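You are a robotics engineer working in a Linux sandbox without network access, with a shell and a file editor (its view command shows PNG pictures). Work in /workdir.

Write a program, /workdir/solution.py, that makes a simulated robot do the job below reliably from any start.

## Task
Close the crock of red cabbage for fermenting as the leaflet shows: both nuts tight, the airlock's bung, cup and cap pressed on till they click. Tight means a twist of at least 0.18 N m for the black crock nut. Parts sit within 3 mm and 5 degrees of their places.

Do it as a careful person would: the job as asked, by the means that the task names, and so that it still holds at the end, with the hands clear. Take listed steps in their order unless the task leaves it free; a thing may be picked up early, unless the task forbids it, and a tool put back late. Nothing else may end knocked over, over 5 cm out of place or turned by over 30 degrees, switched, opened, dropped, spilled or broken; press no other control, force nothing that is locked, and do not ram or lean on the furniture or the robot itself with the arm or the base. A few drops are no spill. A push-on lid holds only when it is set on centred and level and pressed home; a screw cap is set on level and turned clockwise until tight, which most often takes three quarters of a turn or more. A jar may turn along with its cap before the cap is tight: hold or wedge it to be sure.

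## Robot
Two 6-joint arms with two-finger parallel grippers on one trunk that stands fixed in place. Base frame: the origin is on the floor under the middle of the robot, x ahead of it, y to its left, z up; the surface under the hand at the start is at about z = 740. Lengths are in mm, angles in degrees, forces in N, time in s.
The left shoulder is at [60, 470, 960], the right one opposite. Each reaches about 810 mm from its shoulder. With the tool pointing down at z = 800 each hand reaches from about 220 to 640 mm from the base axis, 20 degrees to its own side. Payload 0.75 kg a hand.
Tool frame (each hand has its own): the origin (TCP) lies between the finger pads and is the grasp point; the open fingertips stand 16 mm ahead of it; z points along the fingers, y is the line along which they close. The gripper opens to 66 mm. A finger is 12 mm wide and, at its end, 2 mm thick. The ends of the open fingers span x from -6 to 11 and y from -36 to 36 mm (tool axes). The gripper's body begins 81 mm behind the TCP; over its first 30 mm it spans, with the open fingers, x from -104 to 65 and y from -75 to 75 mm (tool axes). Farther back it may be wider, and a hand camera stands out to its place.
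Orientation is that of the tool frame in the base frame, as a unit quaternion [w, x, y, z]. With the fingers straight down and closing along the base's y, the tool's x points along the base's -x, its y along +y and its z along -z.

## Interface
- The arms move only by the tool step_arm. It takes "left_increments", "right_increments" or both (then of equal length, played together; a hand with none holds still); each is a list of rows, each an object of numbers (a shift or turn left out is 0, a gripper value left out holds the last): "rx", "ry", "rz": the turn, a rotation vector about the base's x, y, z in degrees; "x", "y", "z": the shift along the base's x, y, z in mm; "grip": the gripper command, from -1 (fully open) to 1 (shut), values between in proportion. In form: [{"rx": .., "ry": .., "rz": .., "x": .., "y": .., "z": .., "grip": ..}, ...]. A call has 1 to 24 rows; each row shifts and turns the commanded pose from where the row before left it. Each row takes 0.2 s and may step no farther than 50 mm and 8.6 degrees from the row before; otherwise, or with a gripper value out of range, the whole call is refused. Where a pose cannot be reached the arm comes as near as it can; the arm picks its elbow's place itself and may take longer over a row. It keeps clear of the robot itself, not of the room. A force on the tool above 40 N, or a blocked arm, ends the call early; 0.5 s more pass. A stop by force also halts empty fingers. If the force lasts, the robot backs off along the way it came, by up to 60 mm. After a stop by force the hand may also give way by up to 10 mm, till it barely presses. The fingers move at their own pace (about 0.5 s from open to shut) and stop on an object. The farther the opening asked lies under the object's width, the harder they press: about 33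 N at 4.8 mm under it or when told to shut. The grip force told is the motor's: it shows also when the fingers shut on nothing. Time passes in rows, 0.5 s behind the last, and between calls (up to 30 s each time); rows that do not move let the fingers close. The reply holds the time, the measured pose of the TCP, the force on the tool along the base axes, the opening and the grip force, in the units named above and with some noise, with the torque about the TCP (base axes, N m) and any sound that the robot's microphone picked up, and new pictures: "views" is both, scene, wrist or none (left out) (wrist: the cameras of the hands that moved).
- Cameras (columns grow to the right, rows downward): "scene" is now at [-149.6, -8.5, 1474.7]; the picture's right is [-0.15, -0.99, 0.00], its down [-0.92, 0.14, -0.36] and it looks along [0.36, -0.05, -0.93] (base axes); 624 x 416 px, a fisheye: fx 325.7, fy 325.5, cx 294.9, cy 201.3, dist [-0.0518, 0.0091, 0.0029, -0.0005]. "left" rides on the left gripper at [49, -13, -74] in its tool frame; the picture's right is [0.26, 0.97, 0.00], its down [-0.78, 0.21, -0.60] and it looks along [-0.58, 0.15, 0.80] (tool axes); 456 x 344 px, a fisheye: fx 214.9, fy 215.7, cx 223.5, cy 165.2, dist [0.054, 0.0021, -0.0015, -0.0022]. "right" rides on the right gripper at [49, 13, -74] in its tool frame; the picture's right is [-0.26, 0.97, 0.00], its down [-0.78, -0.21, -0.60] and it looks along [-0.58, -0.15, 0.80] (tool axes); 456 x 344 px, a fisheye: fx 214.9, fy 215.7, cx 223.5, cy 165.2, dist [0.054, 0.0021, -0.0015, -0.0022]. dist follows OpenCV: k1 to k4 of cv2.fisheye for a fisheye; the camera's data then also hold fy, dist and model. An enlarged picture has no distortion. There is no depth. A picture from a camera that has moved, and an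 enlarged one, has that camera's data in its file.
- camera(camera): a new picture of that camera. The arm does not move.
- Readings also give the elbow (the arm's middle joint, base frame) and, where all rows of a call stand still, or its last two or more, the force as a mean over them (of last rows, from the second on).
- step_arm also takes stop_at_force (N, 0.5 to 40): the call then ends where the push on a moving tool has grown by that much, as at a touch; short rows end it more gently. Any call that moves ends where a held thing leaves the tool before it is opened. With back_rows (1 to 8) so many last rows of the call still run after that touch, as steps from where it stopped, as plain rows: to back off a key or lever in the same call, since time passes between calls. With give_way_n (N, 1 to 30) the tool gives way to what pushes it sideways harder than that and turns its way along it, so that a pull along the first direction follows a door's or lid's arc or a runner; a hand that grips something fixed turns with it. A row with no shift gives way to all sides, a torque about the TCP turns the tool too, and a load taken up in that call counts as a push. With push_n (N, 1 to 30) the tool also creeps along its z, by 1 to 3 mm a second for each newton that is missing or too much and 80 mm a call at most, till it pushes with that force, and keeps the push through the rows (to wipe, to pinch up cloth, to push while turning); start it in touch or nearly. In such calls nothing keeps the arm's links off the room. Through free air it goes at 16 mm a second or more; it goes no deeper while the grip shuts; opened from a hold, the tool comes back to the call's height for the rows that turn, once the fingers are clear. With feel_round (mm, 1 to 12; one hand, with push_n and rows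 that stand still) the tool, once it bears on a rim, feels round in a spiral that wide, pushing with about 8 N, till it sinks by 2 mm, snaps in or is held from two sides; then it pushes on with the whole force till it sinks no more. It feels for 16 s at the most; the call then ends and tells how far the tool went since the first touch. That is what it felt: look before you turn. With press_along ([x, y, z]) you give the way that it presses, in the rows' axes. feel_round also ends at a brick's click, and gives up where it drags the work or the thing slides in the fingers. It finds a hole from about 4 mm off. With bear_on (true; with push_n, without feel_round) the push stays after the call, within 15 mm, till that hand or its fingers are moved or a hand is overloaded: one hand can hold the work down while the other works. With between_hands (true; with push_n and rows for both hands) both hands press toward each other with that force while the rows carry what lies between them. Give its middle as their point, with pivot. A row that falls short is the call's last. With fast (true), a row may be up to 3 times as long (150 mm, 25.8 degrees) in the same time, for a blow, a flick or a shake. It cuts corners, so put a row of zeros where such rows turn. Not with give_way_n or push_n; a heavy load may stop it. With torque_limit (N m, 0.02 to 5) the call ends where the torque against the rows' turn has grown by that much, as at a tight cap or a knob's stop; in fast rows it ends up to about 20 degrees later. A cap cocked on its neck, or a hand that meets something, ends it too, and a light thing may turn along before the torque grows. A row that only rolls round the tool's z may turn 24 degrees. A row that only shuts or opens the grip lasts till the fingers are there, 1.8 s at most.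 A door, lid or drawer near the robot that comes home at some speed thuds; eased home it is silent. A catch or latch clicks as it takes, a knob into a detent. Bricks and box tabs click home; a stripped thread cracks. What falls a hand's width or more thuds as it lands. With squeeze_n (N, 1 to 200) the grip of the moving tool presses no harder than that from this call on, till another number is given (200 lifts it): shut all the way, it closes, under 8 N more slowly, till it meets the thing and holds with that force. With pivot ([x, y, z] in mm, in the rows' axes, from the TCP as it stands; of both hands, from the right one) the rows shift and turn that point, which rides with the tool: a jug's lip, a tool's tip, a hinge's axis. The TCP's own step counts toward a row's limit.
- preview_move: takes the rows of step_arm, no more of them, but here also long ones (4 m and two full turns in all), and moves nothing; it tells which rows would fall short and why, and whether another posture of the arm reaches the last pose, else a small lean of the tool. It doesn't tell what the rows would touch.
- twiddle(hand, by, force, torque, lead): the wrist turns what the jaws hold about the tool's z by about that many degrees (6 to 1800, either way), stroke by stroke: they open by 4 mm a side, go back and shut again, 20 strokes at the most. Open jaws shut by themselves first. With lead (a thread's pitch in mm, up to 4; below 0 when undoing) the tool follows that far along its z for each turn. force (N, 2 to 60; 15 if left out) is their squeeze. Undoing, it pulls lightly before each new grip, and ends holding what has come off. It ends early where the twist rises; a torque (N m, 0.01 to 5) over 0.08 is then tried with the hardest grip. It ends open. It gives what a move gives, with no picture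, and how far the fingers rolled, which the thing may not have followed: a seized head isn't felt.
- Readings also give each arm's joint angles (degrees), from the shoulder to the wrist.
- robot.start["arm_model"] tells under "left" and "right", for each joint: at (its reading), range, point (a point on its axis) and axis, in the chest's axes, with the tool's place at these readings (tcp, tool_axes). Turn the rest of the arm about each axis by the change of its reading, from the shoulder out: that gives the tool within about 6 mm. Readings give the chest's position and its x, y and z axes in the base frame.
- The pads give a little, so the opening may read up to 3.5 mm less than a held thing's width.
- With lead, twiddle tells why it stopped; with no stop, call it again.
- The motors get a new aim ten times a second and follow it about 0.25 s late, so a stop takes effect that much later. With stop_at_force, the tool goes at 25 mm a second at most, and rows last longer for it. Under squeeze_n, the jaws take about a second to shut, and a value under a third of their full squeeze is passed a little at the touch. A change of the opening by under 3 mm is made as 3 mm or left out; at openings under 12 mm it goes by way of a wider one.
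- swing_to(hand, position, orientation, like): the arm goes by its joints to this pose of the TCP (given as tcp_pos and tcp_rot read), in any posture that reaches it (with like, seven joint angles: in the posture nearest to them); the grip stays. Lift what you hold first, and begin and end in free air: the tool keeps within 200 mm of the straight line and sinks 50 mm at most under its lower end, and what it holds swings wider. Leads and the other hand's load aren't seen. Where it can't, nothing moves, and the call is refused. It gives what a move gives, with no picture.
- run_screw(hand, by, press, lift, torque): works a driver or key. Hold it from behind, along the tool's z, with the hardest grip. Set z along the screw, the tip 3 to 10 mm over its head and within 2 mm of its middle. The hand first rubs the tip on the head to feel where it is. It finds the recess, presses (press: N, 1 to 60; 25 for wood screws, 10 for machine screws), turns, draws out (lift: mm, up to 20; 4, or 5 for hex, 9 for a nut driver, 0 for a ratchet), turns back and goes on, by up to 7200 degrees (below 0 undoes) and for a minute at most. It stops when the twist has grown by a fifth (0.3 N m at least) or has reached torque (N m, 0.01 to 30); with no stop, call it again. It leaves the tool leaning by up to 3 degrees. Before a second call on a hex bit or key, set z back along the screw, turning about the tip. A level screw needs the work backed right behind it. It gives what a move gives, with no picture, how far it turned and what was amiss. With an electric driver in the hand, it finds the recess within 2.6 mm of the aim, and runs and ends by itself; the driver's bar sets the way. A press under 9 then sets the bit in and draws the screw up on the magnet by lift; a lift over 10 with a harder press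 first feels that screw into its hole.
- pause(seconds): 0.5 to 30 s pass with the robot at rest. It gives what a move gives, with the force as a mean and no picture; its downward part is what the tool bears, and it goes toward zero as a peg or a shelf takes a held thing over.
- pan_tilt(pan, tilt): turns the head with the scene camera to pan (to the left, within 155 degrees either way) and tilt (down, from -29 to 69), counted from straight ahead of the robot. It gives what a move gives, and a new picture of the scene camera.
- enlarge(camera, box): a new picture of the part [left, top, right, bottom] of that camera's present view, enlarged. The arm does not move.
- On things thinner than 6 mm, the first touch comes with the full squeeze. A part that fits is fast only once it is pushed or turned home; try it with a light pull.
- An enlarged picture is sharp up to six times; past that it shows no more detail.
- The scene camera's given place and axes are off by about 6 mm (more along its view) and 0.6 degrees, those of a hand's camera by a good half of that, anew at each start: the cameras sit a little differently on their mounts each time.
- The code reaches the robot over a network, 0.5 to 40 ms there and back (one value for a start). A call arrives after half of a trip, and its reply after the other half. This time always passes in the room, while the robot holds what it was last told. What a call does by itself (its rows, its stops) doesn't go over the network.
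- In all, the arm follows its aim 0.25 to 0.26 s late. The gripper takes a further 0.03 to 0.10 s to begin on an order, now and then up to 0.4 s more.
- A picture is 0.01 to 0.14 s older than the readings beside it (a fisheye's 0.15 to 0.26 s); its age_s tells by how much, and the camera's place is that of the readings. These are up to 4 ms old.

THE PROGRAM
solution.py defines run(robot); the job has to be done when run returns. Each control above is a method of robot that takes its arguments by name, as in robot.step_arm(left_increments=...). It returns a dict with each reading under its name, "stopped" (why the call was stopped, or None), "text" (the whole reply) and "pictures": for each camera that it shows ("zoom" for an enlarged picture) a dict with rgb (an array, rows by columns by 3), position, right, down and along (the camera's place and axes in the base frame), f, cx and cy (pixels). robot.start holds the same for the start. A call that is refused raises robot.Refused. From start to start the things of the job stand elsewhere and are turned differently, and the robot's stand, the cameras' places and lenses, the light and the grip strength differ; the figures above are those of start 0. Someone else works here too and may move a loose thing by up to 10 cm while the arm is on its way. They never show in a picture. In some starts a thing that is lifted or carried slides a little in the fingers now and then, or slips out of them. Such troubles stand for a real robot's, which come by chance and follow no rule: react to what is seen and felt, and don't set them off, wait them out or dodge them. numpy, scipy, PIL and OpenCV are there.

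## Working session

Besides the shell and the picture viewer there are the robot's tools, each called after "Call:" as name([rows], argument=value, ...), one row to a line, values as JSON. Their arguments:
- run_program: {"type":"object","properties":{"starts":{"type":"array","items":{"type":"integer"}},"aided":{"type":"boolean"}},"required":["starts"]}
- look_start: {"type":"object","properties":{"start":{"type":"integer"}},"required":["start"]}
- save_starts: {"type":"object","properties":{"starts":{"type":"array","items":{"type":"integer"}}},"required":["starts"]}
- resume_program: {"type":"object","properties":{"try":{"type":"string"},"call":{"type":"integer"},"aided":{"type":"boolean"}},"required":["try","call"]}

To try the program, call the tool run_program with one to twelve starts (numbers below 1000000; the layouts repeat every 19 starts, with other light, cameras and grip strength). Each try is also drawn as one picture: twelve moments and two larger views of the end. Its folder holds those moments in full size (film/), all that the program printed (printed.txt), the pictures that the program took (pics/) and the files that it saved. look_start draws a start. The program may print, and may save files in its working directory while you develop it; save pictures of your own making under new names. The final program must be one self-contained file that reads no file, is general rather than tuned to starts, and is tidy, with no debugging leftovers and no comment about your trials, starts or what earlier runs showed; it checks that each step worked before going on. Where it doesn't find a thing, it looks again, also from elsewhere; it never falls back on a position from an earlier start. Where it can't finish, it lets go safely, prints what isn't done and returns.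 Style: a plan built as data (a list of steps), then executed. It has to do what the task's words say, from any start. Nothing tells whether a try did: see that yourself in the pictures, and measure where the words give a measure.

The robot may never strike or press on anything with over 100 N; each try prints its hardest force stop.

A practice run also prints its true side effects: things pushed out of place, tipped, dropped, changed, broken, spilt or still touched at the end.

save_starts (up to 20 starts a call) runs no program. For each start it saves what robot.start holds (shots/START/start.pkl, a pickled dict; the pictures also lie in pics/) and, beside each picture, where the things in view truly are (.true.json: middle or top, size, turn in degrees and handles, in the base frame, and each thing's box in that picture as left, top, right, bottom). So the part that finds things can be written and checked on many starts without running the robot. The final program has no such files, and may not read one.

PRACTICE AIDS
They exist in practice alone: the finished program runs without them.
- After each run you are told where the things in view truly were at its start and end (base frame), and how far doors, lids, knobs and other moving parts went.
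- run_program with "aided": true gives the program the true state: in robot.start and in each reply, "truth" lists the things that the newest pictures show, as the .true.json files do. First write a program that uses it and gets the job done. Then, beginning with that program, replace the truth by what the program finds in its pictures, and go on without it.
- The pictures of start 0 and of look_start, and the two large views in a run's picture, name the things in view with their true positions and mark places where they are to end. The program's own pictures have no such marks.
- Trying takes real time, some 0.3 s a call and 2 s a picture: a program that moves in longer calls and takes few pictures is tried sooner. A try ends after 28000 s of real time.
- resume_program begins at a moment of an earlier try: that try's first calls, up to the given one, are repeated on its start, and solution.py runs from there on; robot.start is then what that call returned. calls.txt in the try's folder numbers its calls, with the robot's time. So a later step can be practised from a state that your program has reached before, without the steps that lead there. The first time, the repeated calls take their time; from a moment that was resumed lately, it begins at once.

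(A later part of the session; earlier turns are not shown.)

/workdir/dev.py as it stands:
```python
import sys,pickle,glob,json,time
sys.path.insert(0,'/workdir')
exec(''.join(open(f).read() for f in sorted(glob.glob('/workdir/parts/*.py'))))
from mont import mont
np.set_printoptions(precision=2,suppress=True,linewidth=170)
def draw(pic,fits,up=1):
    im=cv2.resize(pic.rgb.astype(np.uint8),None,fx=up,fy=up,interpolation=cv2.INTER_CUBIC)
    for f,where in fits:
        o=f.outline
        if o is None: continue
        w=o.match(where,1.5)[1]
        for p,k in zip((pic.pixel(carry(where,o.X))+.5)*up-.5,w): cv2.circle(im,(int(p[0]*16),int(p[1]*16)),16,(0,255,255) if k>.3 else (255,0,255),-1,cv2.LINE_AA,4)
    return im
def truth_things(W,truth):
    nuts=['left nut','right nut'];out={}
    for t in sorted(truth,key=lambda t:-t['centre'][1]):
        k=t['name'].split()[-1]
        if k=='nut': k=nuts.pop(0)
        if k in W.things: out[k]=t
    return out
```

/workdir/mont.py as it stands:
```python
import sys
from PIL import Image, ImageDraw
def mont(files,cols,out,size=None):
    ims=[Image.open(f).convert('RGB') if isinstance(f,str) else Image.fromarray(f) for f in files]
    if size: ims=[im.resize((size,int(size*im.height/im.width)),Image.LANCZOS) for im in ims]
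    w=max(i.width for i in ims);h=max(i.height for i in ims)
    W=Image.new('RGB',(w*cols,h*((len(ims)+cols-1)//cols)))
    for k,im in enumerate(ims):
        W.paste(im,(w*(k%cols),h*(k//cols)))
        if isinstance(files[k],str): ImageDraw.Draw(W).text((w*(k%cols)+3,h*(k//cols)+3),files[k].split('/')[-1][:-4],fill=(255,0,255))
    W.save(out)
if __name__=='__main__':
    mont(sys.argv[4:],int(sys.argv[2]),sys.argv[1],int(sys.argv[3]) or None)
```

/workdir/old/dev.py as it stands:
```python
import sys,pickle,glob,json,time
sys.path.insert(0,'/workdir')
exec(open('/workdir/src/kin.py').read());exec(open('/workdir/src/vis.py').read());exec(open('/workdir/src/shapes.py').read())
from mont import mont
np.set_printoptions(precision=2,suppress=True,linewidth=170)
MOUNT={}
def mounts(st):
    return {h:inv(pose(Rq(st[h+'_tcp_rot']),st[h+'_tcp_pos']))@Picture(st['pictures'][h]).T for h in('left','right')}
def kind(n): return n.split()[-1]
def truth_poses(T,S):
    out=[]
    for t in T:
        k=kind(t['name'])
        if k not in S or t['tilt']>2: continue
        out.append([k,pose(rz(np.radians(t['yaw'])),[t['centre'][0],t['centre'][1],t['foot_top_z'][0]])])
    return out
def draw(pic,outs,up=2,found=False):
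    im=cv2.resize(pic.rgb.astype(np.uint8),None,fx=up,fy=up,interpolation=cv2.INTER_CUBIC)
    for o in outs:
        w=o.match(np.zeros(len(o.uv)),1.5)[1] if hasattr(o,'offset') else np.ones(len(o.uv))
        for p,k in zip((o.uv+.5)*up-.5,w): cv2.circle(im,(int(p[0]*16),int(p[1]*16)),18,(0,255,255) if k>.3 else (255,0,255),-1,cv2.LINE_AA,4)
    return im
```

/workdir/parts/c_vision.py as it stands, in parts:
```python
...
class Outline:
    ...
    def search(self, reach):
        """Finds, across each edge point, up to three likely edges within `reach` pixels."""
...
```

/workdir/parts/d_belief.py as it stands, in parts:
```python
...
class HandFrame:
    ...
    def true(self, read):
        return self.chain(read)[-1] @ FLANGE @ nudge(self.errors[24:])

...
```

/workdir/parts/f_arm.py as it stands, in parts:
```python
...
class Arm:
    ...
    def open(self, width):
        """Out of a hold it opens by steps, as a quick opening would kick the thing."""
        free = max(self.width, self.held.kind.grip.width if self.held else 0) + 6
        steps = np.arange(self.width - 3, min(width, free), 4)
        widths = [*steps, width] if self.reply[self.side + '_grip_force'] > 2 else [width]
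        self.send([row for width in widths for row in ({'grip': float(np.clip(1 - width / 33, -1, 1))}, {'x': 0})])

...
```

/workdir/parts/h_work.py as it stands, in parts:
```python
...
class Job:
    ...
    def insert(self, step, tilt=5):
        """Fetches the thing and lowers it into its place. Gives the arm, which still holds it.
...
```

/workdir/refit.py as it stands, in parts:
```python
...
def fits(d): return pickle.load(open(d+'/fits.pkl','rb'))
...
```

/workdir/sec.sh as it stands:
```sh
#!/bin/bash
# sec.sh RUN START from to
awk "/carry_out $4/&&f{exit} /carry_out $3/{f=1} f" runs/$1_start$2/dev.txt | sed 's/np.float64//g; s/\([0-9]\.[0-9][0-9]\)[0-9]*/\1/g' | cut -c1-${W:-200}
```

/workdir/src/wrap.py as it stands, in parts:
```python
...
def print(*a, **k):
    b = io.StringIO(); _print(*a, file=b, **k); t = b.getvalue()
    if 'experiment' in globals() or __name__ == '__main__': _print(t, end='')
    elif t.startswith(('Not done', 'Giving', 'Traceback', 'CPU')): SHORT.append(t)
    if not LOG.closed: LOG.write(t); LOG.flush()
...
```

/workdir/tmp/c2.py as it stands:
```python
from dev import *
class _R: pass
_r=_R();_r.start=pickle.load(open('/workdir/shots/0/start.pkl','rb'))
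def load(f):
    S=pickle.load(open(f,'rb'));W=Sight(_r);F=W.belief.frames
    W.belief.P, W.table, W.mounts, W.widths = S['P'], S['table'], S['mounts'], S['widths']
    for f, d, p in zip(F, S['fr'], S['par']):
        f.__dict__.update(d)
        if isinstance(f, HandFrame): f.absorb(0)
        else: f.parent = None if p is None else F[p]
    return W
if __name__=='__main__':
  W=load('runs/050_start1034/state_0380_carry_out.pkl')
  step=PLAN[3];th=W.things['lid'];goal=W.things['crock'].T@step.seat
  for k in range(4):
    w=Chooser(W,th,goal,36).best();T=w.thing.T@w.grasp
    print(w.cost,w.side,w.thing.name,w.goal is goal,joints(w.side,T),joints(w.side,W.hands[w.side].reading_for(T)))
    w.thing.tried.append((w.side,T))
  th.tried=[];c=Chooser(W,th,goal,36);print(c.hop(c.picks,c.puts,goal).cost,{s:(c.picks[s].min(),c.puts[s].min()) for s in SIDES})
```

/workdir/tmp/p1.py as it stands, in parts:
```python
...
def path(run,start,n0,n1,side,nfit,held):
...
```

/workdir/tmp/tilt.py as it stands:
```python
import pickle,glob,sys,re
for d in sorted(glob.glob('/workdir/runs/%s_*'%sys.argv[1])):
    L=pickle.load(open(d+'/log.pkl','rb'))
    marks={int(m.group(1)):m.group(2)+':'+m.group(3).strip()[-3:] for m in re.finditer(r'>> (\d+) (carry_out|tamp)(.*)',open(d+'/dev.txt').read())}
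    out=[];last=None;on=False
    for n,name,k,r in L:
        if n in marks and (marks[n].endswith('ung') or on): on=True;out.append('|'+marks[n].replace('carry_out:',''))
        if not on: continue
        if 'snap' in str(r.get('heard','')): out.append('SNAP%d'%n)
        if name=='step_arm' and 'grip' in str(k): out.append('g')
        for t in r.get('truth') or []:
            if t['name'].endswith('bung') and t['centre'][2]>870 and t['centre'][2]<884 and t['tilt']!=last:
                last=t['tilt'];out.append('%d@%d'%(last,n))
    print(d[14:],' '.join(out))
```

View /workdir/runs/053_start1070/film.png

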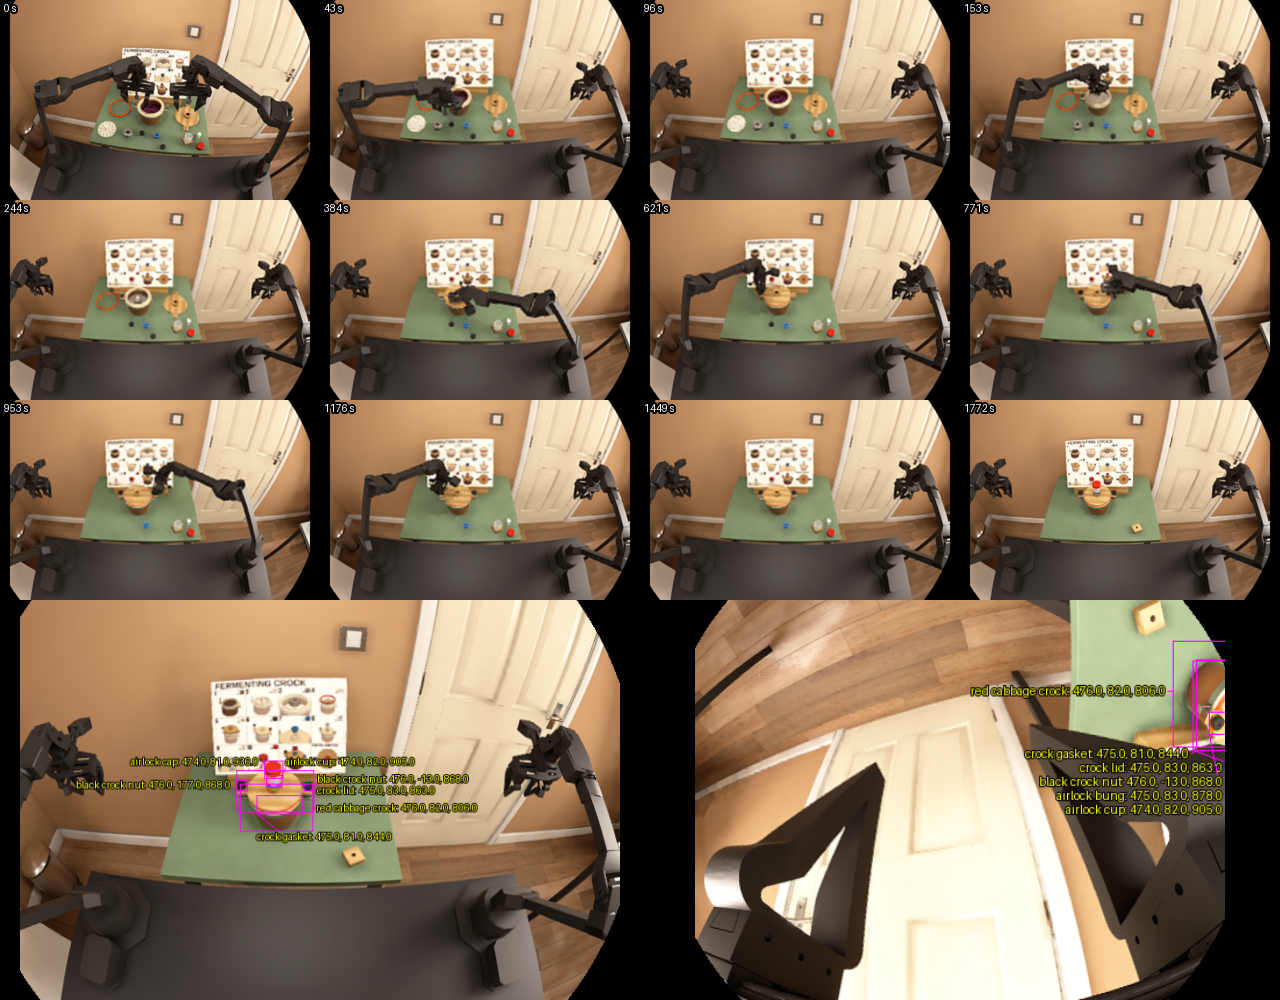

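```bash
cd /workdir && python3 tmp/tilt.py 052; python3 tmp/tilt.py 051; for s in 1048 1051; do W=150 ./sec.sh 052 $s cap crock | grep -v "^   v[0-9]" | tail -22; done
```

```text
052_start1047 |ung g g g 0@1363 1@1366 2@1378 4@1379 5@1380 6@1381 SNAP1382 4@1382 2@1383 0@1384 g |cup g g g g g SNAP1517 1@1521 g |oat g g g |cap g g 0@1669 1@1671 SNAP1673 2@1674 1@1685 g |ock g g
052_start1048 |ung g g g 1@1118 SNAP1125 0@1125 g |cup g g SNAP1241 1@1245 g |oat g g g |cap g g 2@1379 SNAP1390 3@1393 2@1411 3@1414 g 2@1422 |ock g g
052_start1049 |ung g g g g g g 1@1463 0@1467 1@1468 SNAP1469 3@1469 1@1471 0@1473 g |cup g g g g g SNAP1574 g |oat g g g |cap g g g g g SNAP1766 1@1766 0@1780 1@1788 g |ock g g
052_start1050 |ung g g g 0@1180 1@1191 3@1194 4@1195 5@1196 SNAP1198 3@1199 4@1202 g |tamp:ung g 0@1215 1@1216 0@1219 |cup g g SNAP1306 g |oat g g g |cap g g g g g g 1@1550 SNAP1551 0@1576 g |ock g g
052_start1051 |ung g g g 1@1271 2@1287 3@1288 SNAP1289 4@1289 3@1290 1@1291 0@1292 g |cup g g SNAP1377 1@1381 g |oat g g g |cap g g SNAP1547 2@1547 g |ock g g
052_start1052 |ung g g g 0@1192 1@1194 2@1195 4@1196 SNAP1198 2@1200 1@1201 g |cup g g 0@1255 SNAP1274 1@1275 g |oat g g g |cap g g 0@1418 SNAP1426 1@1426 g |ock g g
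052_start1053 |ung g g g 1@1181 0@1186 1@1187 SNAP1188 0@1188 1@1190 g |cup g g 0@1259 SNAP1263 1@1267 g |oat g g g |cap g g g g g 0@1436 SNAP1444 1@1444 2@1445 1@1446 g |ock g g
052_start1054 |ung g g g 0@984 1@1001 SNAP1002 2@1002 1@1004 0@1006 g |cup g g SNAP1078 g |oat g g g |cap g g 1@1225 0@1230 SNAP1232 1@1232 g |ock g g
052_start1055 |ung g g g 3@1261 4@1262 5@1264 6@1266 SNAP1267 3@1267 0@1268 g |cup g g SNAP1357 g |oat g g g |cap g g g g g SNAP1537 g |ock g g
052_start1056 |ung g g g 4@1310 7@1311 8@1314 9@1316 10@1318 11@1320 10@1324 g |tamp:ung g 9@1339 7@1340 6@1341 7@1342 6@1343 7@1344 8@1347 9@1349 SNAP1351 0@1351 1@1352 |cup g g 0@1427 SNAP1430 g |oat g g g |cap g g SNAP1587 1@1587 g |ock g g
052_start1057 |ung g g g 0@1404 1@1416 2@1417 4@1418 5@1419 SNAP1420 3@1421 2@1422 1@1423 0@1424 g |cup g g SNAP1512 g |oat g g g |cap g g 1@1665 SNAP1667 g |ock g g
052_start1058 |ung g g g 0@1130 1@1138 0@1141 1@1145 SNAP1147 5@1147 3@1149 2@1150 g |cup g g 1@1205 0@1221 SNAP1225 g |oat g g g |cap g g SNAP1380 1@1380 g |ock g g
051_start1034 |ung g g g 1@1210 2@1215 SNAP1216 4@1216 g |tamp:ung g 2@1230 3@1232 2@1235 |cup g g 1@1305 0@1313 SNAP1316 g |oat g g g |cap g g g g g SNAP1485 g g g
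051_start1035 |ung g g g 0@981 SNAP1000 g |cup g g SNAP1073 g |oat g g g |cap g g SNAP1223 1@1223 g g g
051_start1036 |ung g g g 0@1156 1@1157 2@1158 3@1159 4@1160 5@1161 SNAP1162 4@1163 2@1164 0@1165 g |cup g g g g g 1@1295 g SNAP1360 0@1363 g 1@1364 |oat g g g g g g g g g g g g g g g g g g
051_start1037 |ung g g g 0@1195 1@1198 3@1209 4@1210 5@1211 SNAP1212 3@1213 2@1215 1@1216 g |cup g g 0@1289 SNAP1302 g |oat g g g |cap g g SNAP1443 1@1444 g g g
051_start1038 |ung g g g 8@1373 9@1376 10@1379 11@1384 g |tamp:ung g 10@1400 8@1406 7@1407 SNAP1408 0@1408 |cup g g SNAP1492 1@1493 2@1494 g |oat g g g |cap g g SNAP1638 3@1638 2@1658 g g g
051_start1039 |ung g g g 0@1085 1@1087 2@1088 5@1089 6@1090 SNAP1092 5@1092 3@1093 1@1094 0@1095 g |cup g g SNAP1174 g |oat g g g |cap g g SNAP1315 1@1315 g g g
051_start1040 |ung g g g 1@1068 SNAP1086 0@1086 g |cup g g SNAP1170 g |oat g g g |cap g g SNAP1310 1@1310 g g g
051_start1041 |ung g g g 6@1188 7@1189 8@1191 9@1193 g |tamp:ung g 8@1212 7@1214 8@1216 5@1219 SNAP1220 3@1220 2@1221 1@1224 |cup g g g g g 0@1343 SNAP1344 1@1344 g |oat g g g g g g |cap g g 2@1513 3@1514 SNAP1519 g g g
051_start1043 |ung g g g 0@1602 SNAP1608 g |cup g g SNAP1694 1@1698 g |oat g g g |cap g g SNAP1827 2@1833 1@1835 g g g
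051_start1044 |ung g g g 1@1325 2@1331 SNAP1333 4@1333 g |tamp:ung g 3@1354 1@1355 0@1356 |cup g g SNAP1428 g |oat g g g |cap g g 1@1578 SNAP1579 2@1579 1@1583 g g g
051_start1045 |ung g g g 1@1199 0@1200 1@1202 0@1208 1@1211 4@1212 5@1213 6@1214 7@1215 SNAP1217 2@1217 1@1218 0@1219 g |cup g g SNAP1298 1@1298 g 2@1303 |oat g g g |cap g g 1@1432 0@1436 SNAP1444 1@1444 2@1445 1@1447 g g g
051_start1046 |ung g g g 1@1171 0@1180 SNAP1189 2@1189 g |cup g g 1@1265 SNAP1271 g |oat g g g |cap g g 2@1406 1@1409 SNAP1410 2@1417 3@1429 g g g
   vs truth: cup [4, 5, 0] t1/2 @[474.0, 65.0, 904.0] [873.0, 936.0]; cap [4, 5, 1] t1/2 @[474.0, 64.0, 937.0] [926.0, 949.0]
  press 1386 [ 0.11  1.04  1.84  0.61 -0.52 -0.19] [1.7, 2.9, 3.0] 45.2
  press 1387 [-0.13  0.62  1.72  0.48 -0.36 -0.06] [-0.9, -1.2, 4.3] 45.2
  press 1388 [-0.15  0.4   2.09  0.38 -0.4  -0.09] [2.3, 2.1, 7.7] 45.2
  press 1389 [-0.13  0.19  2.1   0.34 -0.42 -0.01] [8.0, 10.8, 13.7] 45.2
   [1390 step_arm] heard: snap
  press 1390 [-0.47 -0.24  1.08  0.21 -0.26  0.12] [0.3, 0.1, 12.4] 45.2
  press 1391 [-0.52 -0.32  1.26  0.27 -0.18 -0.11] [-0.7, -1.2, 13.4] 45.2
  press 1392 [-0.53 -0.43  1.15  0.18 -0.11 -0.  ] [4.0, 5.3, 17.3] 45.2
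  press 1393 [-0.53 -0.54  1.15  0.18 -0.11 -0.  ] [2.4, 4.4, 19.0] 45.2
>> 1394 check right cap
offset [-0.26 -0.28  0.71 -0.84  0.88 -0.21]
   vs truth: cup [3, 5, -1] t2/3 @[474.0, 64.0, 905.0] [872.0, 937.0]; cap [3, 5, 0] t1/3 @[473.0, 63.0, 936.0] [924.0, 948.0]
  centre [0.19 2.05]
>> 1405 check right cap
offset [ 0.05  0.09  0.47 -0.59  0.71 -0.12]
   vs truth: cup [3, 5, -1] t2/3 @[474.0, 64.0, 905.0] [872.0, 937.0]; cap [3, 6, 0] t1/3 @[473.0, 63.0, 936.0] [924.0, 948.0]
  centre [0.03 1.74]
>> 1416 check right cap
offset [-0.09  0.19  0.53 -0.51  0.62  0.14]
   vs truth: cup [3, 5, -1] t2/3 @[474.0, 64.0, 905.0] [872.0, 937.0]; cap [3, 6, 0] t1/3 @[473.0, 63.0, 936.0] [924.0, 948.0]
laid cap [   0.19   -0.89   52.96   -1.43    2.73 -174.97] [(0.74), (0.71)]
>> 1501 check right cap
offset [-1.23  0.09 27.28  0.07  0.03  0.32]
   vs truth: cup [0, 6, 0] t0/1 @[477.0, 49.0, 904.0] [873.0, 935.0]; cap [1, 6, 0] t0/1 @[475.0, 49.0, 963.0] [952.0, 973.0]
>> 1515 check right cap
offset [ 0.69 -0.97 16.93  0.87 -0.87 -0.16]
   vs truth: cup [0, 6, 0] t0/1 @[477.0, 49.0, 904.0] [873.0, 935.0]; cap [1, 6, 1] t1/2 @[477.0, 48.0, 952.0] [941.0, 964.0]
>> 1539 check right cap
offset [ 0.52  0.65  1.75  2.13 -1.12 -0.13]
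   vs truth: cup [0, 6, 0] t0/1 @[477.0, 49.0, 904.0] [873.0, 935.0]; cap [0, 6, 0] t2/3 @[477.0, 49.0, 937.0] [925.0, 949.0]
  press 1544 [-0.14  0.97  1.7   1.61 -1.34 -0.01] [1.4, 1.5, 3.4] 45.2
  press 1545 [-0.14  0.77  1.7   1.61 -1.34 -0.01] [2.7, 2.5, 5.5] 45.2
  press 1546 [-0.47  0.42  1.78  1.43 -1.31  0.07] [-0.7, -1.0, 7.4] 45.2
   [1547 step_arm] heard: snap
  press 1547 [-1.22 -0.55  1.22  1.21 -0.68 -0.15] [-0.2, -1.2, 7.6] 45.2
  press 1548 [-1.21 -0.65  1.23  1.19 -0.74 -0.  ] [2.0, 4.5, 10.4] 45.2
  press 1549 [-1.11 -0.65  1.13  1.19 -0.74 -0.  ] [0.6, 0.2, 13.9] 45.2
  press 1550 [-1.13 -0.61  1.15  1.25 -0.72  0.13] [2.3, 3.5, 17.8] 45.2
>> 1551 check right cap
offset [0.06 0.05 0.52 0.03 0.23 0.02]
   vs truth: cup [1, 6, 0] t1/2 @[476.0, 48.0, 904.0] [873.0, 936.0]; cap [1, 7, 0] t1/2 @[475.0, 47.0, 936.0] [924.0, 948.0]
  centre [-0.01  0.25]
laid cap [ 0.69 -0.76 53.27 -0.81 -1.15 10.  ] [(0.72), (0.74)]
```

```bash
cd /workdir && ls start0 start0/pics shots/0 shots/0/pics; python3 -c "
import json
d=json.load(open('shots/0/pics/000_scene.true.json'))
for t in (d if isinstance(d,list) else d.get('things',d)): print(t)
" | cut -c1-330
```

```text
shots/0:
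pics
start.pkl

shots/0/pics:
000_left.json
000_left.png
000_left.true.json
000_right.json
000_right.png
000_right.true.json
000_scene.json
000_scene.png
000_scene.true.json

start0:
pics

start0/pics:
000_left.json
000_left.png
000_right.json
000_right.png
000_scene.json
000_scene.png
{'name': 'red cabbage crock', 'centre': [521.0, 12.0, 806.0], 'size': [212.0, 156.0, 133.0], 'yaw': -88.0, 'tilt': 0, 'foot_top_z': [740.0, 873.0], 'box': [217, 44, 294, 104]}
{'name': 'cabbage press', 'centre': [389.0, 269.0, 761.0], 'size': [116.0, 116.0, 42.0], 'yaw': 71.0, 'tilt': 0, 'foot_top_z': [740.0, 782.0], 'box': [155, 116, 194, 152]}
{'name': 'crock weight', 'centre': [375.0, 140.0, 752.0], 'size': [54.0, 54.0, 24.0], 'yaw': 174.0, 'tilt': 0, 'foot_top_z': [740.0, 764.0], 'box': [206, 118, 227, 139]}
{'name': 'crock gasket', 'centre': [558.0, 252.0, 744.0], 'size': [154.0, 154.0, 9.0], 'yaw': -90.0, 'tilt': 0, 'foot_top_z': [740.0, 749.0], 'box': [157, 69, 208, 111]}
{'name': 'crock lid', 'centre': [566.0, -229.0, 754.0], 'size': [220.0, 156.0, 28.0], 'yaw': 4.0, 'tilt': 0, 'foot_top_z': [740.0, 768.0], 'box': [309, 43, 361, 94]}
{'name': 'airlock float', 'centre': [303.0, -204.0, 759.0], 'size': [22.0, 22.0, 38.0], 'yaw': 47.0, 'tilt': 0, 'foot_top_z': [740.0, 778.0], 'box': [342, 125, 352, 140]}
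{'name': 'black crock nut', 'centre': [372.0, 35.0, 749.0], 'size': [30.0, 30.0, 18.0], 'yaw': -126.0, 'tilt': 0, 'foot_top_z': [740.0, 758.0], 'box': [248, 118, 260, 129]}
{'name': 'black crock nut', 'centre': [336.0, -29.0, 749.0], 'size': [30.0, 30.0, 18.0], 'yaw': 49.0, 'tilt': 0, 'foot_top_z': [740.0, 758.0], 'box': [273, 126, 285, 137]}
{'name': 'airlock bung', 'centre': [400.0, -36.0, 752.0], 'size': [34.0, 34.0, 24.0], 'yaw': 125.0, 'tilt': 0, 'foot_top_z': [740.0, 764.0], 'box': [272, 104, 285, 118]}
{'name': 'airlock cup', 'centre': [317.0, -104.0, 760.0], 'size': [44.0, 44.0, 62.0], 'yaw': -44.0, 'tilt': 85, 'foot_top_z': [733.0, 787.0], 'box': [296, 123, 321, 140]}
{'name': 'airlock cap', 'centre': [342.0, -296.0, 750.0], 'size': [46.0, 46.0, 21.0], 'yaw': 82.0, 'tilt': 0, 'foot_top_z': [740.0, 761.0], 'box': [366, 111, 384, 129]}
{'name': 'airlock holder', 'centre': [360.0, -125.0, 750.0], 'size': [48.0, 48.0, 21.0], 'yaw': -90.0, 'tilt': 0, 'foot_top_z': [740.0, 761.0], 'box': [303, 110, 325, 130]}
{'name': 'fermenting crock leaflet', 'centre': [748.0, 29.0, 943.0], 'size': [420.0, 193.0, 265.0], 'yaw': -91.0, 'tilt': 0, 'foot_top_z': [810.0, 1075.0], 'box': [150, -54, 316, 55]}
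```

View /workdir/start0/pics/000_scene.png

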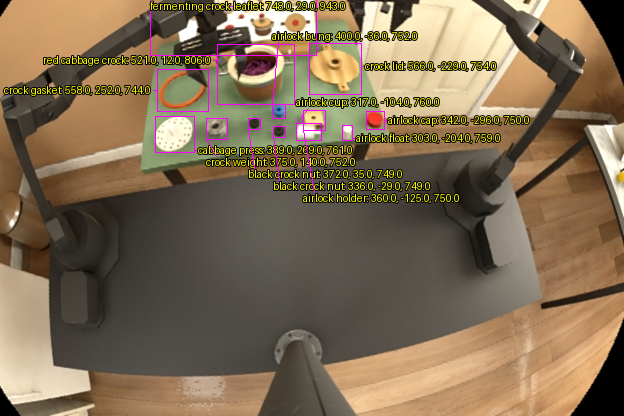

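```bash
cd /workdir && cat > tmp/ax.py <<'EOF'
import pickle,glob,sys,re,numpy as np
sys.path.insert(0,'tmp')
from c2 import *
np.set_printoptions(precision=1,suppress=True,linewidth=200,sign=' ')
E=[]
for d in sorted(glob.glob('/workdir/runs/%s_*'%sys.argv[1])):
    L=pickle.load(open(d+'/log.pkl','rb'))
    T={}
    for l in L:
        for t in l[3].get('truth') or []:
            k=t['name'].split()[-1]
            if k=='nut': k+=str(int(t['centre'][1]>T['crock']['centre'][1]))
            T[k]=t
    c={k:np.array(T[k]['centre'][:2]) for k in T if 'centre' in T[k]}
    axis=(c['crock']+c['nut0']+c['nut1'])/3
    W=load(glob.glob(d+'/state_*_end.pkl')[0]); b={k:(t.centre-W.things['crock'].centre)[:2] for k,t in W.things.items()}
    print(d[-4:],'cap true',c['cap']-axis,'bel',b['cap'],'| cup',c['cup']-axis,b['cup'],'| lid',c['lid']-axis,b['lid'],'| float',c['float']-axis,'weight',c['weight']-axis,'press',c['press']-axis)
    E.append(b['cap']-(c['cap']-axis))
print(np.mean(E,0),np.std(E,0))
EOF
ls dev.py 2>/dev/null; cat py; ./py tmp/ax.py 052; ./py tmp/ax.py 051
```

```text
dev.py
#!/bin/bash
PYTHONPATH=$PYTHONPATH:/workdir OMP_NUM_THREADS=1 OPENBLAS_NUM_THREADS=1 exec python3 "$@"
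1047 cap true [-1.3  1. ] bel [-0.4  1.3] | cup [-1.3  1. ] [-0.1  1. ] | lid [-0.3  1. ] [ 0.4  0.5] | float [-2.3  3. ] weight [-0.3  3. ] press [-0.3  2. ]
1048 cap true [-0.7 -2.7] bel [ 0.  -2.3] | cup [-0.7 -1.7] [ 0.2 -1.1] | lid [ 0.3  0.3] [ 0.7  0. ] | float [-1.7 -1.7] weight [-0.7 -0.7] press [-0.7 -0.7]
1049 cap true [-1.3  2. ] bel [ 0.2  1.4] | cup [-0.3  1. ] [ 0.1  1. ] | lid [ 0.7  1. ] [ 0.5  0.7] | float [-0.3  2. ] weight [-0.3  0. ] press [ 0.7 -1. ]
1050 cap true [ 0.  1.] bel [ 1.3  0.8] | cup [ 0.  1.] [ 0.8  0.8] | lid [ 0.  1.] [ 0.3  0.7] | float [ 0.  2.] weight [ 0.  1.] press [ 0.  0.]
1051 cap true [-1.  -0.7] bel [ 0.5 -0.5] | cup [-1.   0.3] [ 0.5  0. ] | lid [ 0.   0.3] [ 0.5  0.5] | float [-1.  -1.7] weight [ 0.   1.3] press [ 0.   2.3]
1052 cap true [ 0.  1.] bel [ 0.7  0.3] | cup [ 0.  1.] [ 0.7  0.4] | lid [ 0.  1.] [ 0.7  0.4] | float [ 1.  1.] weight [ 0.  1.] press [ 0.  0.]
1053 cap true [ 0.  0.] bel [ 0.6  0.5] | cup [ 0.  1.] [ 0.4  0.6] | lid [ 0.  1.] [ 0.2  0.2] | float [ 1. -1.] weight [ 0.  1.] press [-1.  0.]
1054 cap true [-1.  0.] bel [ 0.5  0.6] | cup [ 0.  0.] [ 0.4  0.2] | lid [ 0.  0.] [ 0.3 -0.2] | float [ 1. -1.] weight [ 1.  1.] press [ 1.  0.]
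1055 cap true [-1.  0.] bel [ 0.6  0.3] | cup [-1.  0.] [ 0.2  0.3] | lid [-1.  0.] [ 0.2  0.5] | float [ 0. -1.] weight [-2.  1.] press [-1.  1.]
1056 cap true [ 0.   0.3] bel [ 2.7 -0.2] | cup [ 0.   0.3] [ 2.1  0.2] | lid [ 1.   0.3] [ 0.4  0.6] | float [-1.   1.3] weight [ 0.   1.3] press [ 1.   0.3]
1057 cap true [-1.   0.7] bel [ 0.3  0.4] | cup [-1.   0.7] [ 0.2  0.8] | lid [ 0.   1.7] [ 0.2  1. ] | float [ 1.   0.7] weight [ 0.   0.7] press [-1.   0.7]
1058 cap true [-1.  1.] bel [ 0.7  1.2] | cup [ 0.  1.] [ 0.7  1. ] | lid [ 1.  1.] [ 0.8  0.7] | float [ 0.  0.] weight [-3.  2.] press [-2.  1.]
[ 1.3  0. ] [ 0.5  0.4]
1034 cap true [ 0.3  1. ] bel [ 0.5  1.1] | cup [ 0.3  1. ] [ 0.3  1. ] | lid [ 0.3  1. ] [ 0.2  0.6] | float [-0.7  1. ] weight [ 0.3  3. ] press [ 0.3  2. ]
1035 cap true [-1.  0.] bel [ 0.3  0.5] | cup [ 0.  0.] [ 0.4  0.1] | lid [ 1. -1.] [ 0.6 -0.3] | float [ 1. -1.] weight [ 0.  0.] press [ 0.  0.]
1036 cap true [-166. -294.] bel [-167.3 -294.7] | cup [  -7. -338.] [ 0.4  0.5] | lid [ 0.  1.] [ 0.7  0.7] | float [-1.  2.] weight [-1.  1.] press [ 0.  1.]
1037 cap true [-0.7  0. ] bel [ 1.6  0.7] | cup [ 0.3  0. ] [ 1.3  0.7] | lid [ 0.3  0. ] [ 0.8  0.4] | float [ 1.3 -1. ] weight [-0.7 -1. ] press [-0.7  0. ]
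1038 cap true [-2.7 -1. ] bel [-1.7 -1.4] | cup [-1.7 -1. ] [-1.  -1.1] | lid [-0.7 -1. ] [-0.2 -0.4] | float [-3.7 -2. ] weight [-2.7 -1. ] press [-1.7 -1. ]
1039 cap true [-1.  0.] bel [-0.1  0.8] | cup [-1.  0.] [-0.1  0.7] | lid [ 0.  0.] [-0.1  0.6] | float [ 0.  1.] weight [ 0. -1.] press [ 0.  0.]
1040 cap true [-2.3  1. ] bel [-0.2  1.3] | cup [-1.3  1. ] [-0.4  1. ] | lid [-1.3  1. ] [-0.2  0.5] | float [-0.3  0. ] weight [-1.3  2. ] press [-1.3  1. ]
1041 cap true [-3.7 -1.7] bel [-1.4 -1.9] | cup [-1.7 -0.7] [-0.9 -0.7] | lid [-0.7  1.3] [-0.1  0.6] | float [-0.7 -1.7] weight [-0.7  1.3] press [ 0.3  0.3]
1043 cap true [-0.7  0.3] bel [ 1.   0.5] | cup [-0.7  0.3] [ 0.7  0.4] | lid [-0.7  0.3] [ 0.4 -0.1] | float [-0.7  0.3] weight [-1.7 -0.7] press [-0.7  0.3]
1044 cap true [ 0. -1.] bel [ 0.5 -0.6] | cup [ 0. -1.] [ 0.4 -0.8] | lid [ 0. -1.] [ 0.3 -0.8] | float [ 1. -1.] weight [-2.  1.] press [-1.  0.]
1045 cap true [-1.7  1. ] bel [-0.5 -0.1] | cup [-0.7  1. ] [-0.4  0. ] | lid [-0.7  1. ] [-0.1  0.2] | float [-1.7  3. ] weight [-1.7  1. ] press [-0.7  1. ]
1046 cap true [-2. -1.] bel [-1.3 -1. ] | cup [-1.  0.] [-0.6 -0. ] | lid [ 0.  1.] [ 0.3  0.8] | float [-1. -2.] weight [-1.  1.] press [ 0.  1.]
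[ 1.1  0. ] [ 1.   0.6]
```

```bash
cd /workdir && cat > tmp/zz.py <<'EOF'
import pickle,glob,sys,re,numpy as np,collections
C=collections.defaultdict(collections.Counter)
for d in sorted(glob.glob('/workdir/runs/05[012]_*')):
    L=pickle.load(open(d+'/log.pkl','rb'));T={}
    for l in L:
        for t in l[3].get('truth') or []: T[t['name'].split()[-1]]=t
    for k in ('press','weight','gasket','lid','nut','bung','cup','float','cap'):
        t=T[k];C[k][(t['tilt'],t['centre'][2],*t['foot_top_z'],t['size'][2])]+=1
for k,c in C.items(): print(k,sorted(c.items()))
EOF
python3 tmp/zz.py | sed 's/\.0//g'
```

```text
press [((0, 816, 795, 837, 42), 32)]
weight [((0, 812, 800, 824, 24), 32)]
gasket [((0, 844, 840, 849, 9), 32)]
lid [((0, 754, 740, 768, 28), 1), ((0, 863, 849, 877, 28), 31)]
nut [((0, 749, 740, 758, 18), 1), ((0, 868, 859, 877, 18), 30), ((0, 871, 862, 880, 18), 1)]
bung [((0, 752, 740, 764, 24), 2), ((0, 877, 865, 889, 24), 3), ((1, 877, 865, 889, 24), 8), ((1, 877, 865, 890, 24), 11), ((2, 877, 865, 890, 24), 3), ((2, 878, 865, 890, 24), 2), ((2, 878, 865, 891, 24), 1), ((3, 878, 865, 891, 24), 2)]
cup [((0, 904, 873, 935, 62), 3), ((1, 904, 873, 935, 62), 2), ((1, 904, 873, 936, 62), 16), ((2, 904, 873, 936, 62), 3), ((2, 905, 872, 937, 62), 1), ((2, 905, 873, 936, 62), 1), ((2, 905, 873, 937, 62), 1), ((3, 905, 872, 937, 62), 2), ((85, 760, 727, 793, 62), 1), ((85, 760, 731, 788, 62), 1), ((96, 764, 738, 790, 62), 1)]
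float [((0, 759, 740, 778, 38), 2), ((0, 920, 901, 939, 38), 4), ((1, 908, 889, 927, 38), 1), ((1, 920, 901, 939, 38), 8), ((1, 920, 901, 940, 38), 9), ((2, 920, 901, 940, 38), 3), ((2, 921, 901, 940, 38), 3), ((3, 921, 901, 940, 38), 2)]
cap [((0, 750, 740, 761, 21), 3), ((0, 936, 925, 946, 21), 3), ((1, 936, 925, 947, 21), 18), ((2, 936, 924, 948, 21), 1), ((2, 936, 925, 947, 21), 2), ((2, 936, 925, 948, 21), 3), ((3, 936, 924, 948, 21), 1), ((3, 936, 924, 949, 21), 1)]
```

```bash
cd /workdir && cat > tmp/wb.py <<'EOF'
import pickle,glob,sys,re,numpy as np
np.set_printoptions(precision=2,suppress=True,linewidth=200,sign=' ')
R={}
for d in sorted(glob.glob('/workdir/runs/05[12]_*')):
    L=pickle.load(open(d+'/log.pkl','rb')); txt=open(d+'/dev.txt').read(); F=pickle.load(open(d+'/fits.pkl','rb'))
    for name,nxt in (('press','weight'),('weight','gasket'),('float','cap')):
        end=re.search(r'>> (\d+) carry_out '+nxt,txt)
        if not end: continue
        m=[x for x in re.finditer(r'>> (\d+) leave (\w+) '+name,txt[:end.start()])]
        if not m: continue
        n=int(m[-1][1]); side=m[-1][2]
        def truth(upto,k):
            return [np.array(t['centre']) for l in L if l[0]<=upto for t in l[3].get('truth') or [] if t['name'].endswith(k)][-1]
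        ref='cabbage crock' if name!='float' else 'cup'
        f=[f for f in F if f['n']<=n][-1]['snap']['things']
        T=f[name][0]; h={'press':21,'weight':12,'float':19}[name]
        bel=T[:3,3]+h*T[:3,2]-f[ref.split()[-1]][0][:3,3]
        a=truth(n,name)-truth(n,ref); b=truth(int(end[1])+4,name)-truth(int(end[1])+4,ref); c=truth(9999,name)-truth(9999,ref)
        s=1 if side=='left' else -1
        R.setdefault(name,[]).append(np.r_[bel[:2],a[:2],b[:2],c[:2]]*np.tile([1,s],4))
        if name=='press': pass
for k,v in R.items():
    v=np.array(v); v=v[np.abs(v).max(1)<6]; print(k,len(v),'believed, true in hand, after release, end'); print(' mean',v.mean(0),'\n std ',v.std(0))
EOF
./py tmp/wb.py
```

```text
press 24 believed, true in hand, after release, end
 mean [-0.21  0.21 -0.33  0.29 -0.25  0.38 -0.42  0.42] 
 std  [ 0.45  0.49  0.55  0.54  0.6   0.75  0.81  0.86]
weight 24 believed, true in hand, after release, end
 mean [-0.08  0.14  0.12  0.12 -0.58  0.67 -0.79  0.67] 
 std  [ 0.47  0.43  0.6   0.53  0.76  0.8   1.04  1.18]
float 23 believed, true in hand, after release, end
 mean [-0.49  0.02 -0.3   0.04  0.3  -0.3   0.22 -0.26] 
 std  [ 0.95  0.79  1.    0.75  1.33  1.16  0.98  1.15]
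```

```bash
cd /workdir && cmp solution.py old/final_053.py && echo same && wc -l solution.py parts/*.py && sed -n 1,120p parts/h_work.py
```

```text
same
  1938 solution.py
   153 parts/a_geom.py
   217 parts/b_shapes.py
   183 parts/c_vision.py
   179 parts/d_belief.py
   265 parts/e_sight.py
   281 parts/f_arm.py
   137 parts/g_choose.py
   115 parts/g_wind.py
   411 parts/h_work.py
    15 parts/z_run.py
  3894 total
# ---------------------------------------------------------------- The job

# The thing goes onto another, to a seat in that one's frame, where it has some play. The heights count from the seat:
# at `entry` it begins to go in; it is let go at `drop`, or else lowered till it bears, which is at `stop` before it is
# turned or pressed. A nut is first run down to `gap` only: alone, it would lever the lid up on the other side.
Step = namedtuple('Step', 'action thing onto seat entry drop stop gap play', defaults=(None, None, 0, 0, 0, 0, 0.4))
LEFT_STUD, RIGHT_STUD = shift(STUD, 0, 118.8), shift(-STUD, 0, 118.8)
PLAN = [
    Step('lay', 'press', 'crock', shift(z=55), entry=52, drop=2.5, play=2),
    Step('lay', 'weight', 'press', shift(z=5.07), entry=37, drop=11, play=1),
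    Step('lay', 'gasket', 'crock', shift(z=100.1), entry=7, drop=7, play=1.3),
    Step('lay', 'lid', 'crock', shift(z=108.8), entry=23.9),
    Step('screw_on', 'left nut', 'crock', LEFT_STUD, entry=13.9, stop=6.5, gap=3.5),
    Step('screw_on', 'right nut', 'crock', RIGHT_STUD, entry=13.9, stop=6.5, gap=1.5),
    Step('tighten', 'left nut', 'crock', LEFT_STUD),
    Step('tighten', 'right nut', 'crock', RIGHT_STUD),
    Step('tighten', 'left nut', 'crock', LEFT_STUD),
    Step('press_home', 'bung', 'lid', shift(z=15.4), entry=13.1, stop=8),
    Step('press_home', 'cup', 'bung', shift(z=8), entry=16, stop=6),
    Step('lay', 'float', 'cup', shift(z=29), entry=33, drop=12, play=1),
    Step('press_home', 'cap', 'cup', shift(z=52), entry=10, stop=3),
    Step('look_over', 'crock'),
]

# The sideways aims to choose from after a thing has missed its place.
OFFSETS = np.mgrid[-3:3.1:0.25, -3:3.1:0.25].reshape(2, -1).T

# Where a hand looks from: back and to its own side of the table's middle, height, azimuth to that side, and lean.
VIEWS = ((175, 150, 1010, -40, 15), (155, 60, 960, -75, 25), (195, 40, 930, -10, 10), (85, 130, 940, -40, -10),
         (230, 170, 1010, -10, 25), (130, 220, 1000, -20, 10))


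class Job:
    def __init__(self, robot):
        self.robot = robot #DEV
        self.sight = Sight(robot)
        self.things = self.sight.things
        self.arms = {side: Arm(self.sight, side) for side in SIDES}
        self.to_do = set(range(len(PLAN)))
        self.seat = self.offset = self.origin = self.winder = None

    def parts(self, step):
        return self.things[step.thing], self.things[step.onto]

    def goal(self, step):
        """Where the thing is let go, and from how far above that it has to come down straight."""
        return shift(z=step.drop) @ self.things[step.onto].T @ step.seat, step.entry - step.drop + 12

    # Finding things

    def begin(self):
        """Finds everything, and learns how the arms and cameras lie from their readings."""
        self.park()
        self.sight.cameras['scene'].local = camera_pose(self.sight.ask('pan_tilt', pan=0, tilt=48)['pictures']['scene'])
        self.survey()
        self.require(self.things['crock'])
        for arm in self.arms.values():
            for width in (24, OPEN):
                arm.open(width)
                self.sight.see_fingers(arm.side)
            self.calibrate(arm)

    def view_from(self, arm, back, aside, height, azimuth, lean):
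        (x, y), sign = self.sight.table.mean(0), SIDES[arm.side]
        arm.travel(arm.within_reach(shift(x - back, y + sign * aside, height) @ pointing(sign * azimuth, lean)), 20)

    def calibrate(self, arm):
        views = 0
        for view in VIEWS[:4]:
            self.view_from(arm, *view)
            views += self.sight.see_table(arm.side)
        arm.park()
        if views < 2:
            raise Trouble('the %s camera does not make out the table' % arm.side)

    def require(self, thing):
        """What the head has not found is looked for with the cameras of the free hands."""
        for arm in self.arms.values():
            for view in () if arm.held else VIEWS:
                if not thing.known:
                    self.view_from(arm, *view)
                    self.sight.find(thing, *self.sight.overview(arm.side))
            arm.park()
        if not thing.known:
            raise Trouble('the %s is not found' % thing.name)

    def park(self):
        if self.winder:
            self.winder.arm.rise(50)
        self.winder = None
        for arm in self.arms.values():
            arm.park()

    def survey(self):
        """With the arms out of the way, checks where everything is, and looks for what isn't there."""
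        self.park()
        sight = self.sight
        pic, colours = sight.overview()
        for thing in self.things.values():
            if thing.name == 'stand':
                if not thing.known:
                    thing.local, thing.known = self.things['leaflet'].T, self.things['leaflet'].known
            elif thing.parent is None and not (thing.known and (
                    sight.observe(pic, 'scene', thing, ON_TABLE, thing.stack) > GOOD_FIT
                    or sight.look('scene', thing, ON_TABLE, thing.stack) > GOOD_FIT)):
                sight.find(thing, pic, colours)
        crock = self.things['crock']
        if crock.known:
            for thing, quality in reversed(sight.inspect(crock).items()):
                if thing is not crock and 0 < quality < 0.3:
                    self.rule_out_stray(thing)
            if crock.T[1, 0] < 0:
                crock.spin(180)

    def rule_out_stray(self, thing):
        """Searches the table for a thing not clearly seen in its place. If it is there, its steps are due again."""
        local, parent = thing.local, thing.parent
        if self.sight.find(thing, *self.sight.overview()):
            self.to_do |= {number for number, step in enumerate(PLAN) if step.thing == thing.name}
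            self.sight.sounds.clear()
```

```bash
cd /workdir && cat tmp/ax.py; echo ------; cat tmp/fl.py; echo ------; cat tmp/wb.py; echo -----; cat tmp/fin.py; ls; ls tries | tail -15
```

```text
import pickle,glob,sys,re,numpy as np
sys.path.insert(0,'tmp')
from c2 import *
np.set_printoptions(precision=1,suppress=True,linewidth=200,sign=' ')
E=[]
for d in sorted(glob.glob('/workdir/runs/%s_*'%sys.argv[1])):
    L=pickle.load(open(d+'/log.pkl','rb'))
    T={}
    for l in L:
        for t in l[3].get('truth') or []:
            k=t['name'].split()[-1]
            if k=='nut': k+=str(int(t['centre'][1]>T['crock']['centre'][1]))
            T[k]=t
    c={k:np.array(T[k]['centre'][:2]) for k in T if 'centre' in T[k]}
    axis=(c['crock']+c['nut0']+c['nut1'])/3
    W=load(glob.glob(d+'/state_*_end.pkl')[0]); b={k:(t.centre-W.things['crock'].centre)[:2] for k,t in W.things.items()}
    print(d[-4:],'cap true',c['cap']-axis,'bel',b['cap'],'| cup',c['cup']-axis,b['cup'],'| lid',c['lid']-axis,b['lid'],'| float',c['float']-axis,'weight',c['weight']-axis,'press',c['press']-axis)
    E.append(b['cap']-(c['cap']-axis))
print(np.mean(E,0),np.std(E,0))
------
import pickle,glob,sys,re,numpy as np
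out=[]
for d in sorted(glob.glob('/workdir/runs/04[5-9]_*'))+sorted(glob.glob('/workdir/runs/05[0-9]_*')):
    try: L=pickle.load(open(d+'/log.pkl','rb'))
    except: continue
    T={}
    for l in L:
        for t in l[3].get('truth') or []: T[t['name'].split()[-1]]=t
    if 'cap' not in T or abs(T['cap']['centre'][2]-936)>2 or abs(T['float']['centre'][2]-920)>2: continue
    c={k:np.array(T[k]['centre'][:2]) for k in T if 'centre' in T[k]}
    n=np.linalg.norm
    out.append((n(c['float']-(c['cup']+c['cap'])/2),n(c['float']-c['crock']),n(c['cap']-c['crock']),n(c['press']-c['crock']),n(c['weight']-c['crock']),n(c['gasket']-c['crock']),n(c['lid']-c['crock']),T['cap']['tilt']))
out=np.array(out);np.set_printoptions(precision=1,suppress=True,linewidth=200)
for k,name in enumerate('float-axis float-crock cap-crock press weight gasket lid tilt'.split()): print(name,np.sort(out[:,k])[::-1][:16],'mean %.1f'%out[:,k].mean(),len(out))
------
import pickle,glob,sys,re,numpy as np
np.set_printoptions(precision=2,suppress=True,linewidth=200,sign=' ')
R={}
for d in sorted(glob.glob('/workdir/runs/05[12]_*')):
    L=pickle.load(open(d+'/log.pkl','rb')); txt=open(d+'/dev.txt').read(); F=pickle.load(open(d+'/fits.pkl','rb'))
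    for name,nxt in (('press','weight'),('weight','gasket'),('float','cap')):
        end=re.search(r'>> (\d+) carry_out '+nxt,txt)
        if not end: continue
        m=[x for x in re.finditer(r'>> (\d+) leave (\w+) '+name,txt[:end.start()])]
        if not m: continue
        n=int(m[-1][1]); side=m[-1][2]
        def truth(upto,k):
            return [np.array(t['centre']) for l in L if l[0]<=upto for t in l[3].get('truth') or [] if t['name'].endswith(k)][-1]
        ref='cabbage crock' if name!='float' else 'cup'
        f=[f for f in F if f['n']<=n][-1]['snap']['things']
        T=f[name][0]; h={'press':21,'weight':12,'float':19}[name]
        bel=T[:3,3]+h*T[:3,2]-f[ref.split()[-1]][0][:3,3]
        a=truth(n,name)-truth(n,ref); b=truth(int(end[1])+4,name)-truth(int(end[1])+4,ref); c=truth(9999,name)-truth(9999,ref)
        s=1 if side=='left' else -1
        R.setdefault(name,[]).append(np.r_[bel[:2],a[:2],b[:2],c[:2]]*np.tile([1,s],4))
        if name=='press': pass
for k,v in R.items():
    v=np.array(v); v=v[np.abs(v).max(1)<6]; print(k,len(v),'believed, true in hand, after release, end'); print(' mean',v.mean(0),'\n std ',v.std(0))
-----
import pickle,glob,sys
for d in sorted(glob.glob('runs/%s_start*'%sys.argv[1]),key=lambda d:int(d.split('start')[1])):
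    L=pickle.load(open(d+'/log.pkl','rb'));T={}
    for l in L:
        for t in l[3].get('truth') or []: T[t['name'].split()[-1]]=t
    print(d[5:],' '.join('%s t%.1f'%(k,T[k]['tilt']) for k in('lid','bung','cup','float','cap')))
print(T['float'])
build.py
cmdlog.py
dev.py
lg.py
mont.py
moved.py
off.py
old
parts
pics
py
refit.py
replay.py
runs
sec.sh
shots
solution.py
src
start0
steps.py
sub.py
t1.py
t2.py
t3.py
t4.py
tmpls: cannot access 'tries': No such file or directory
```

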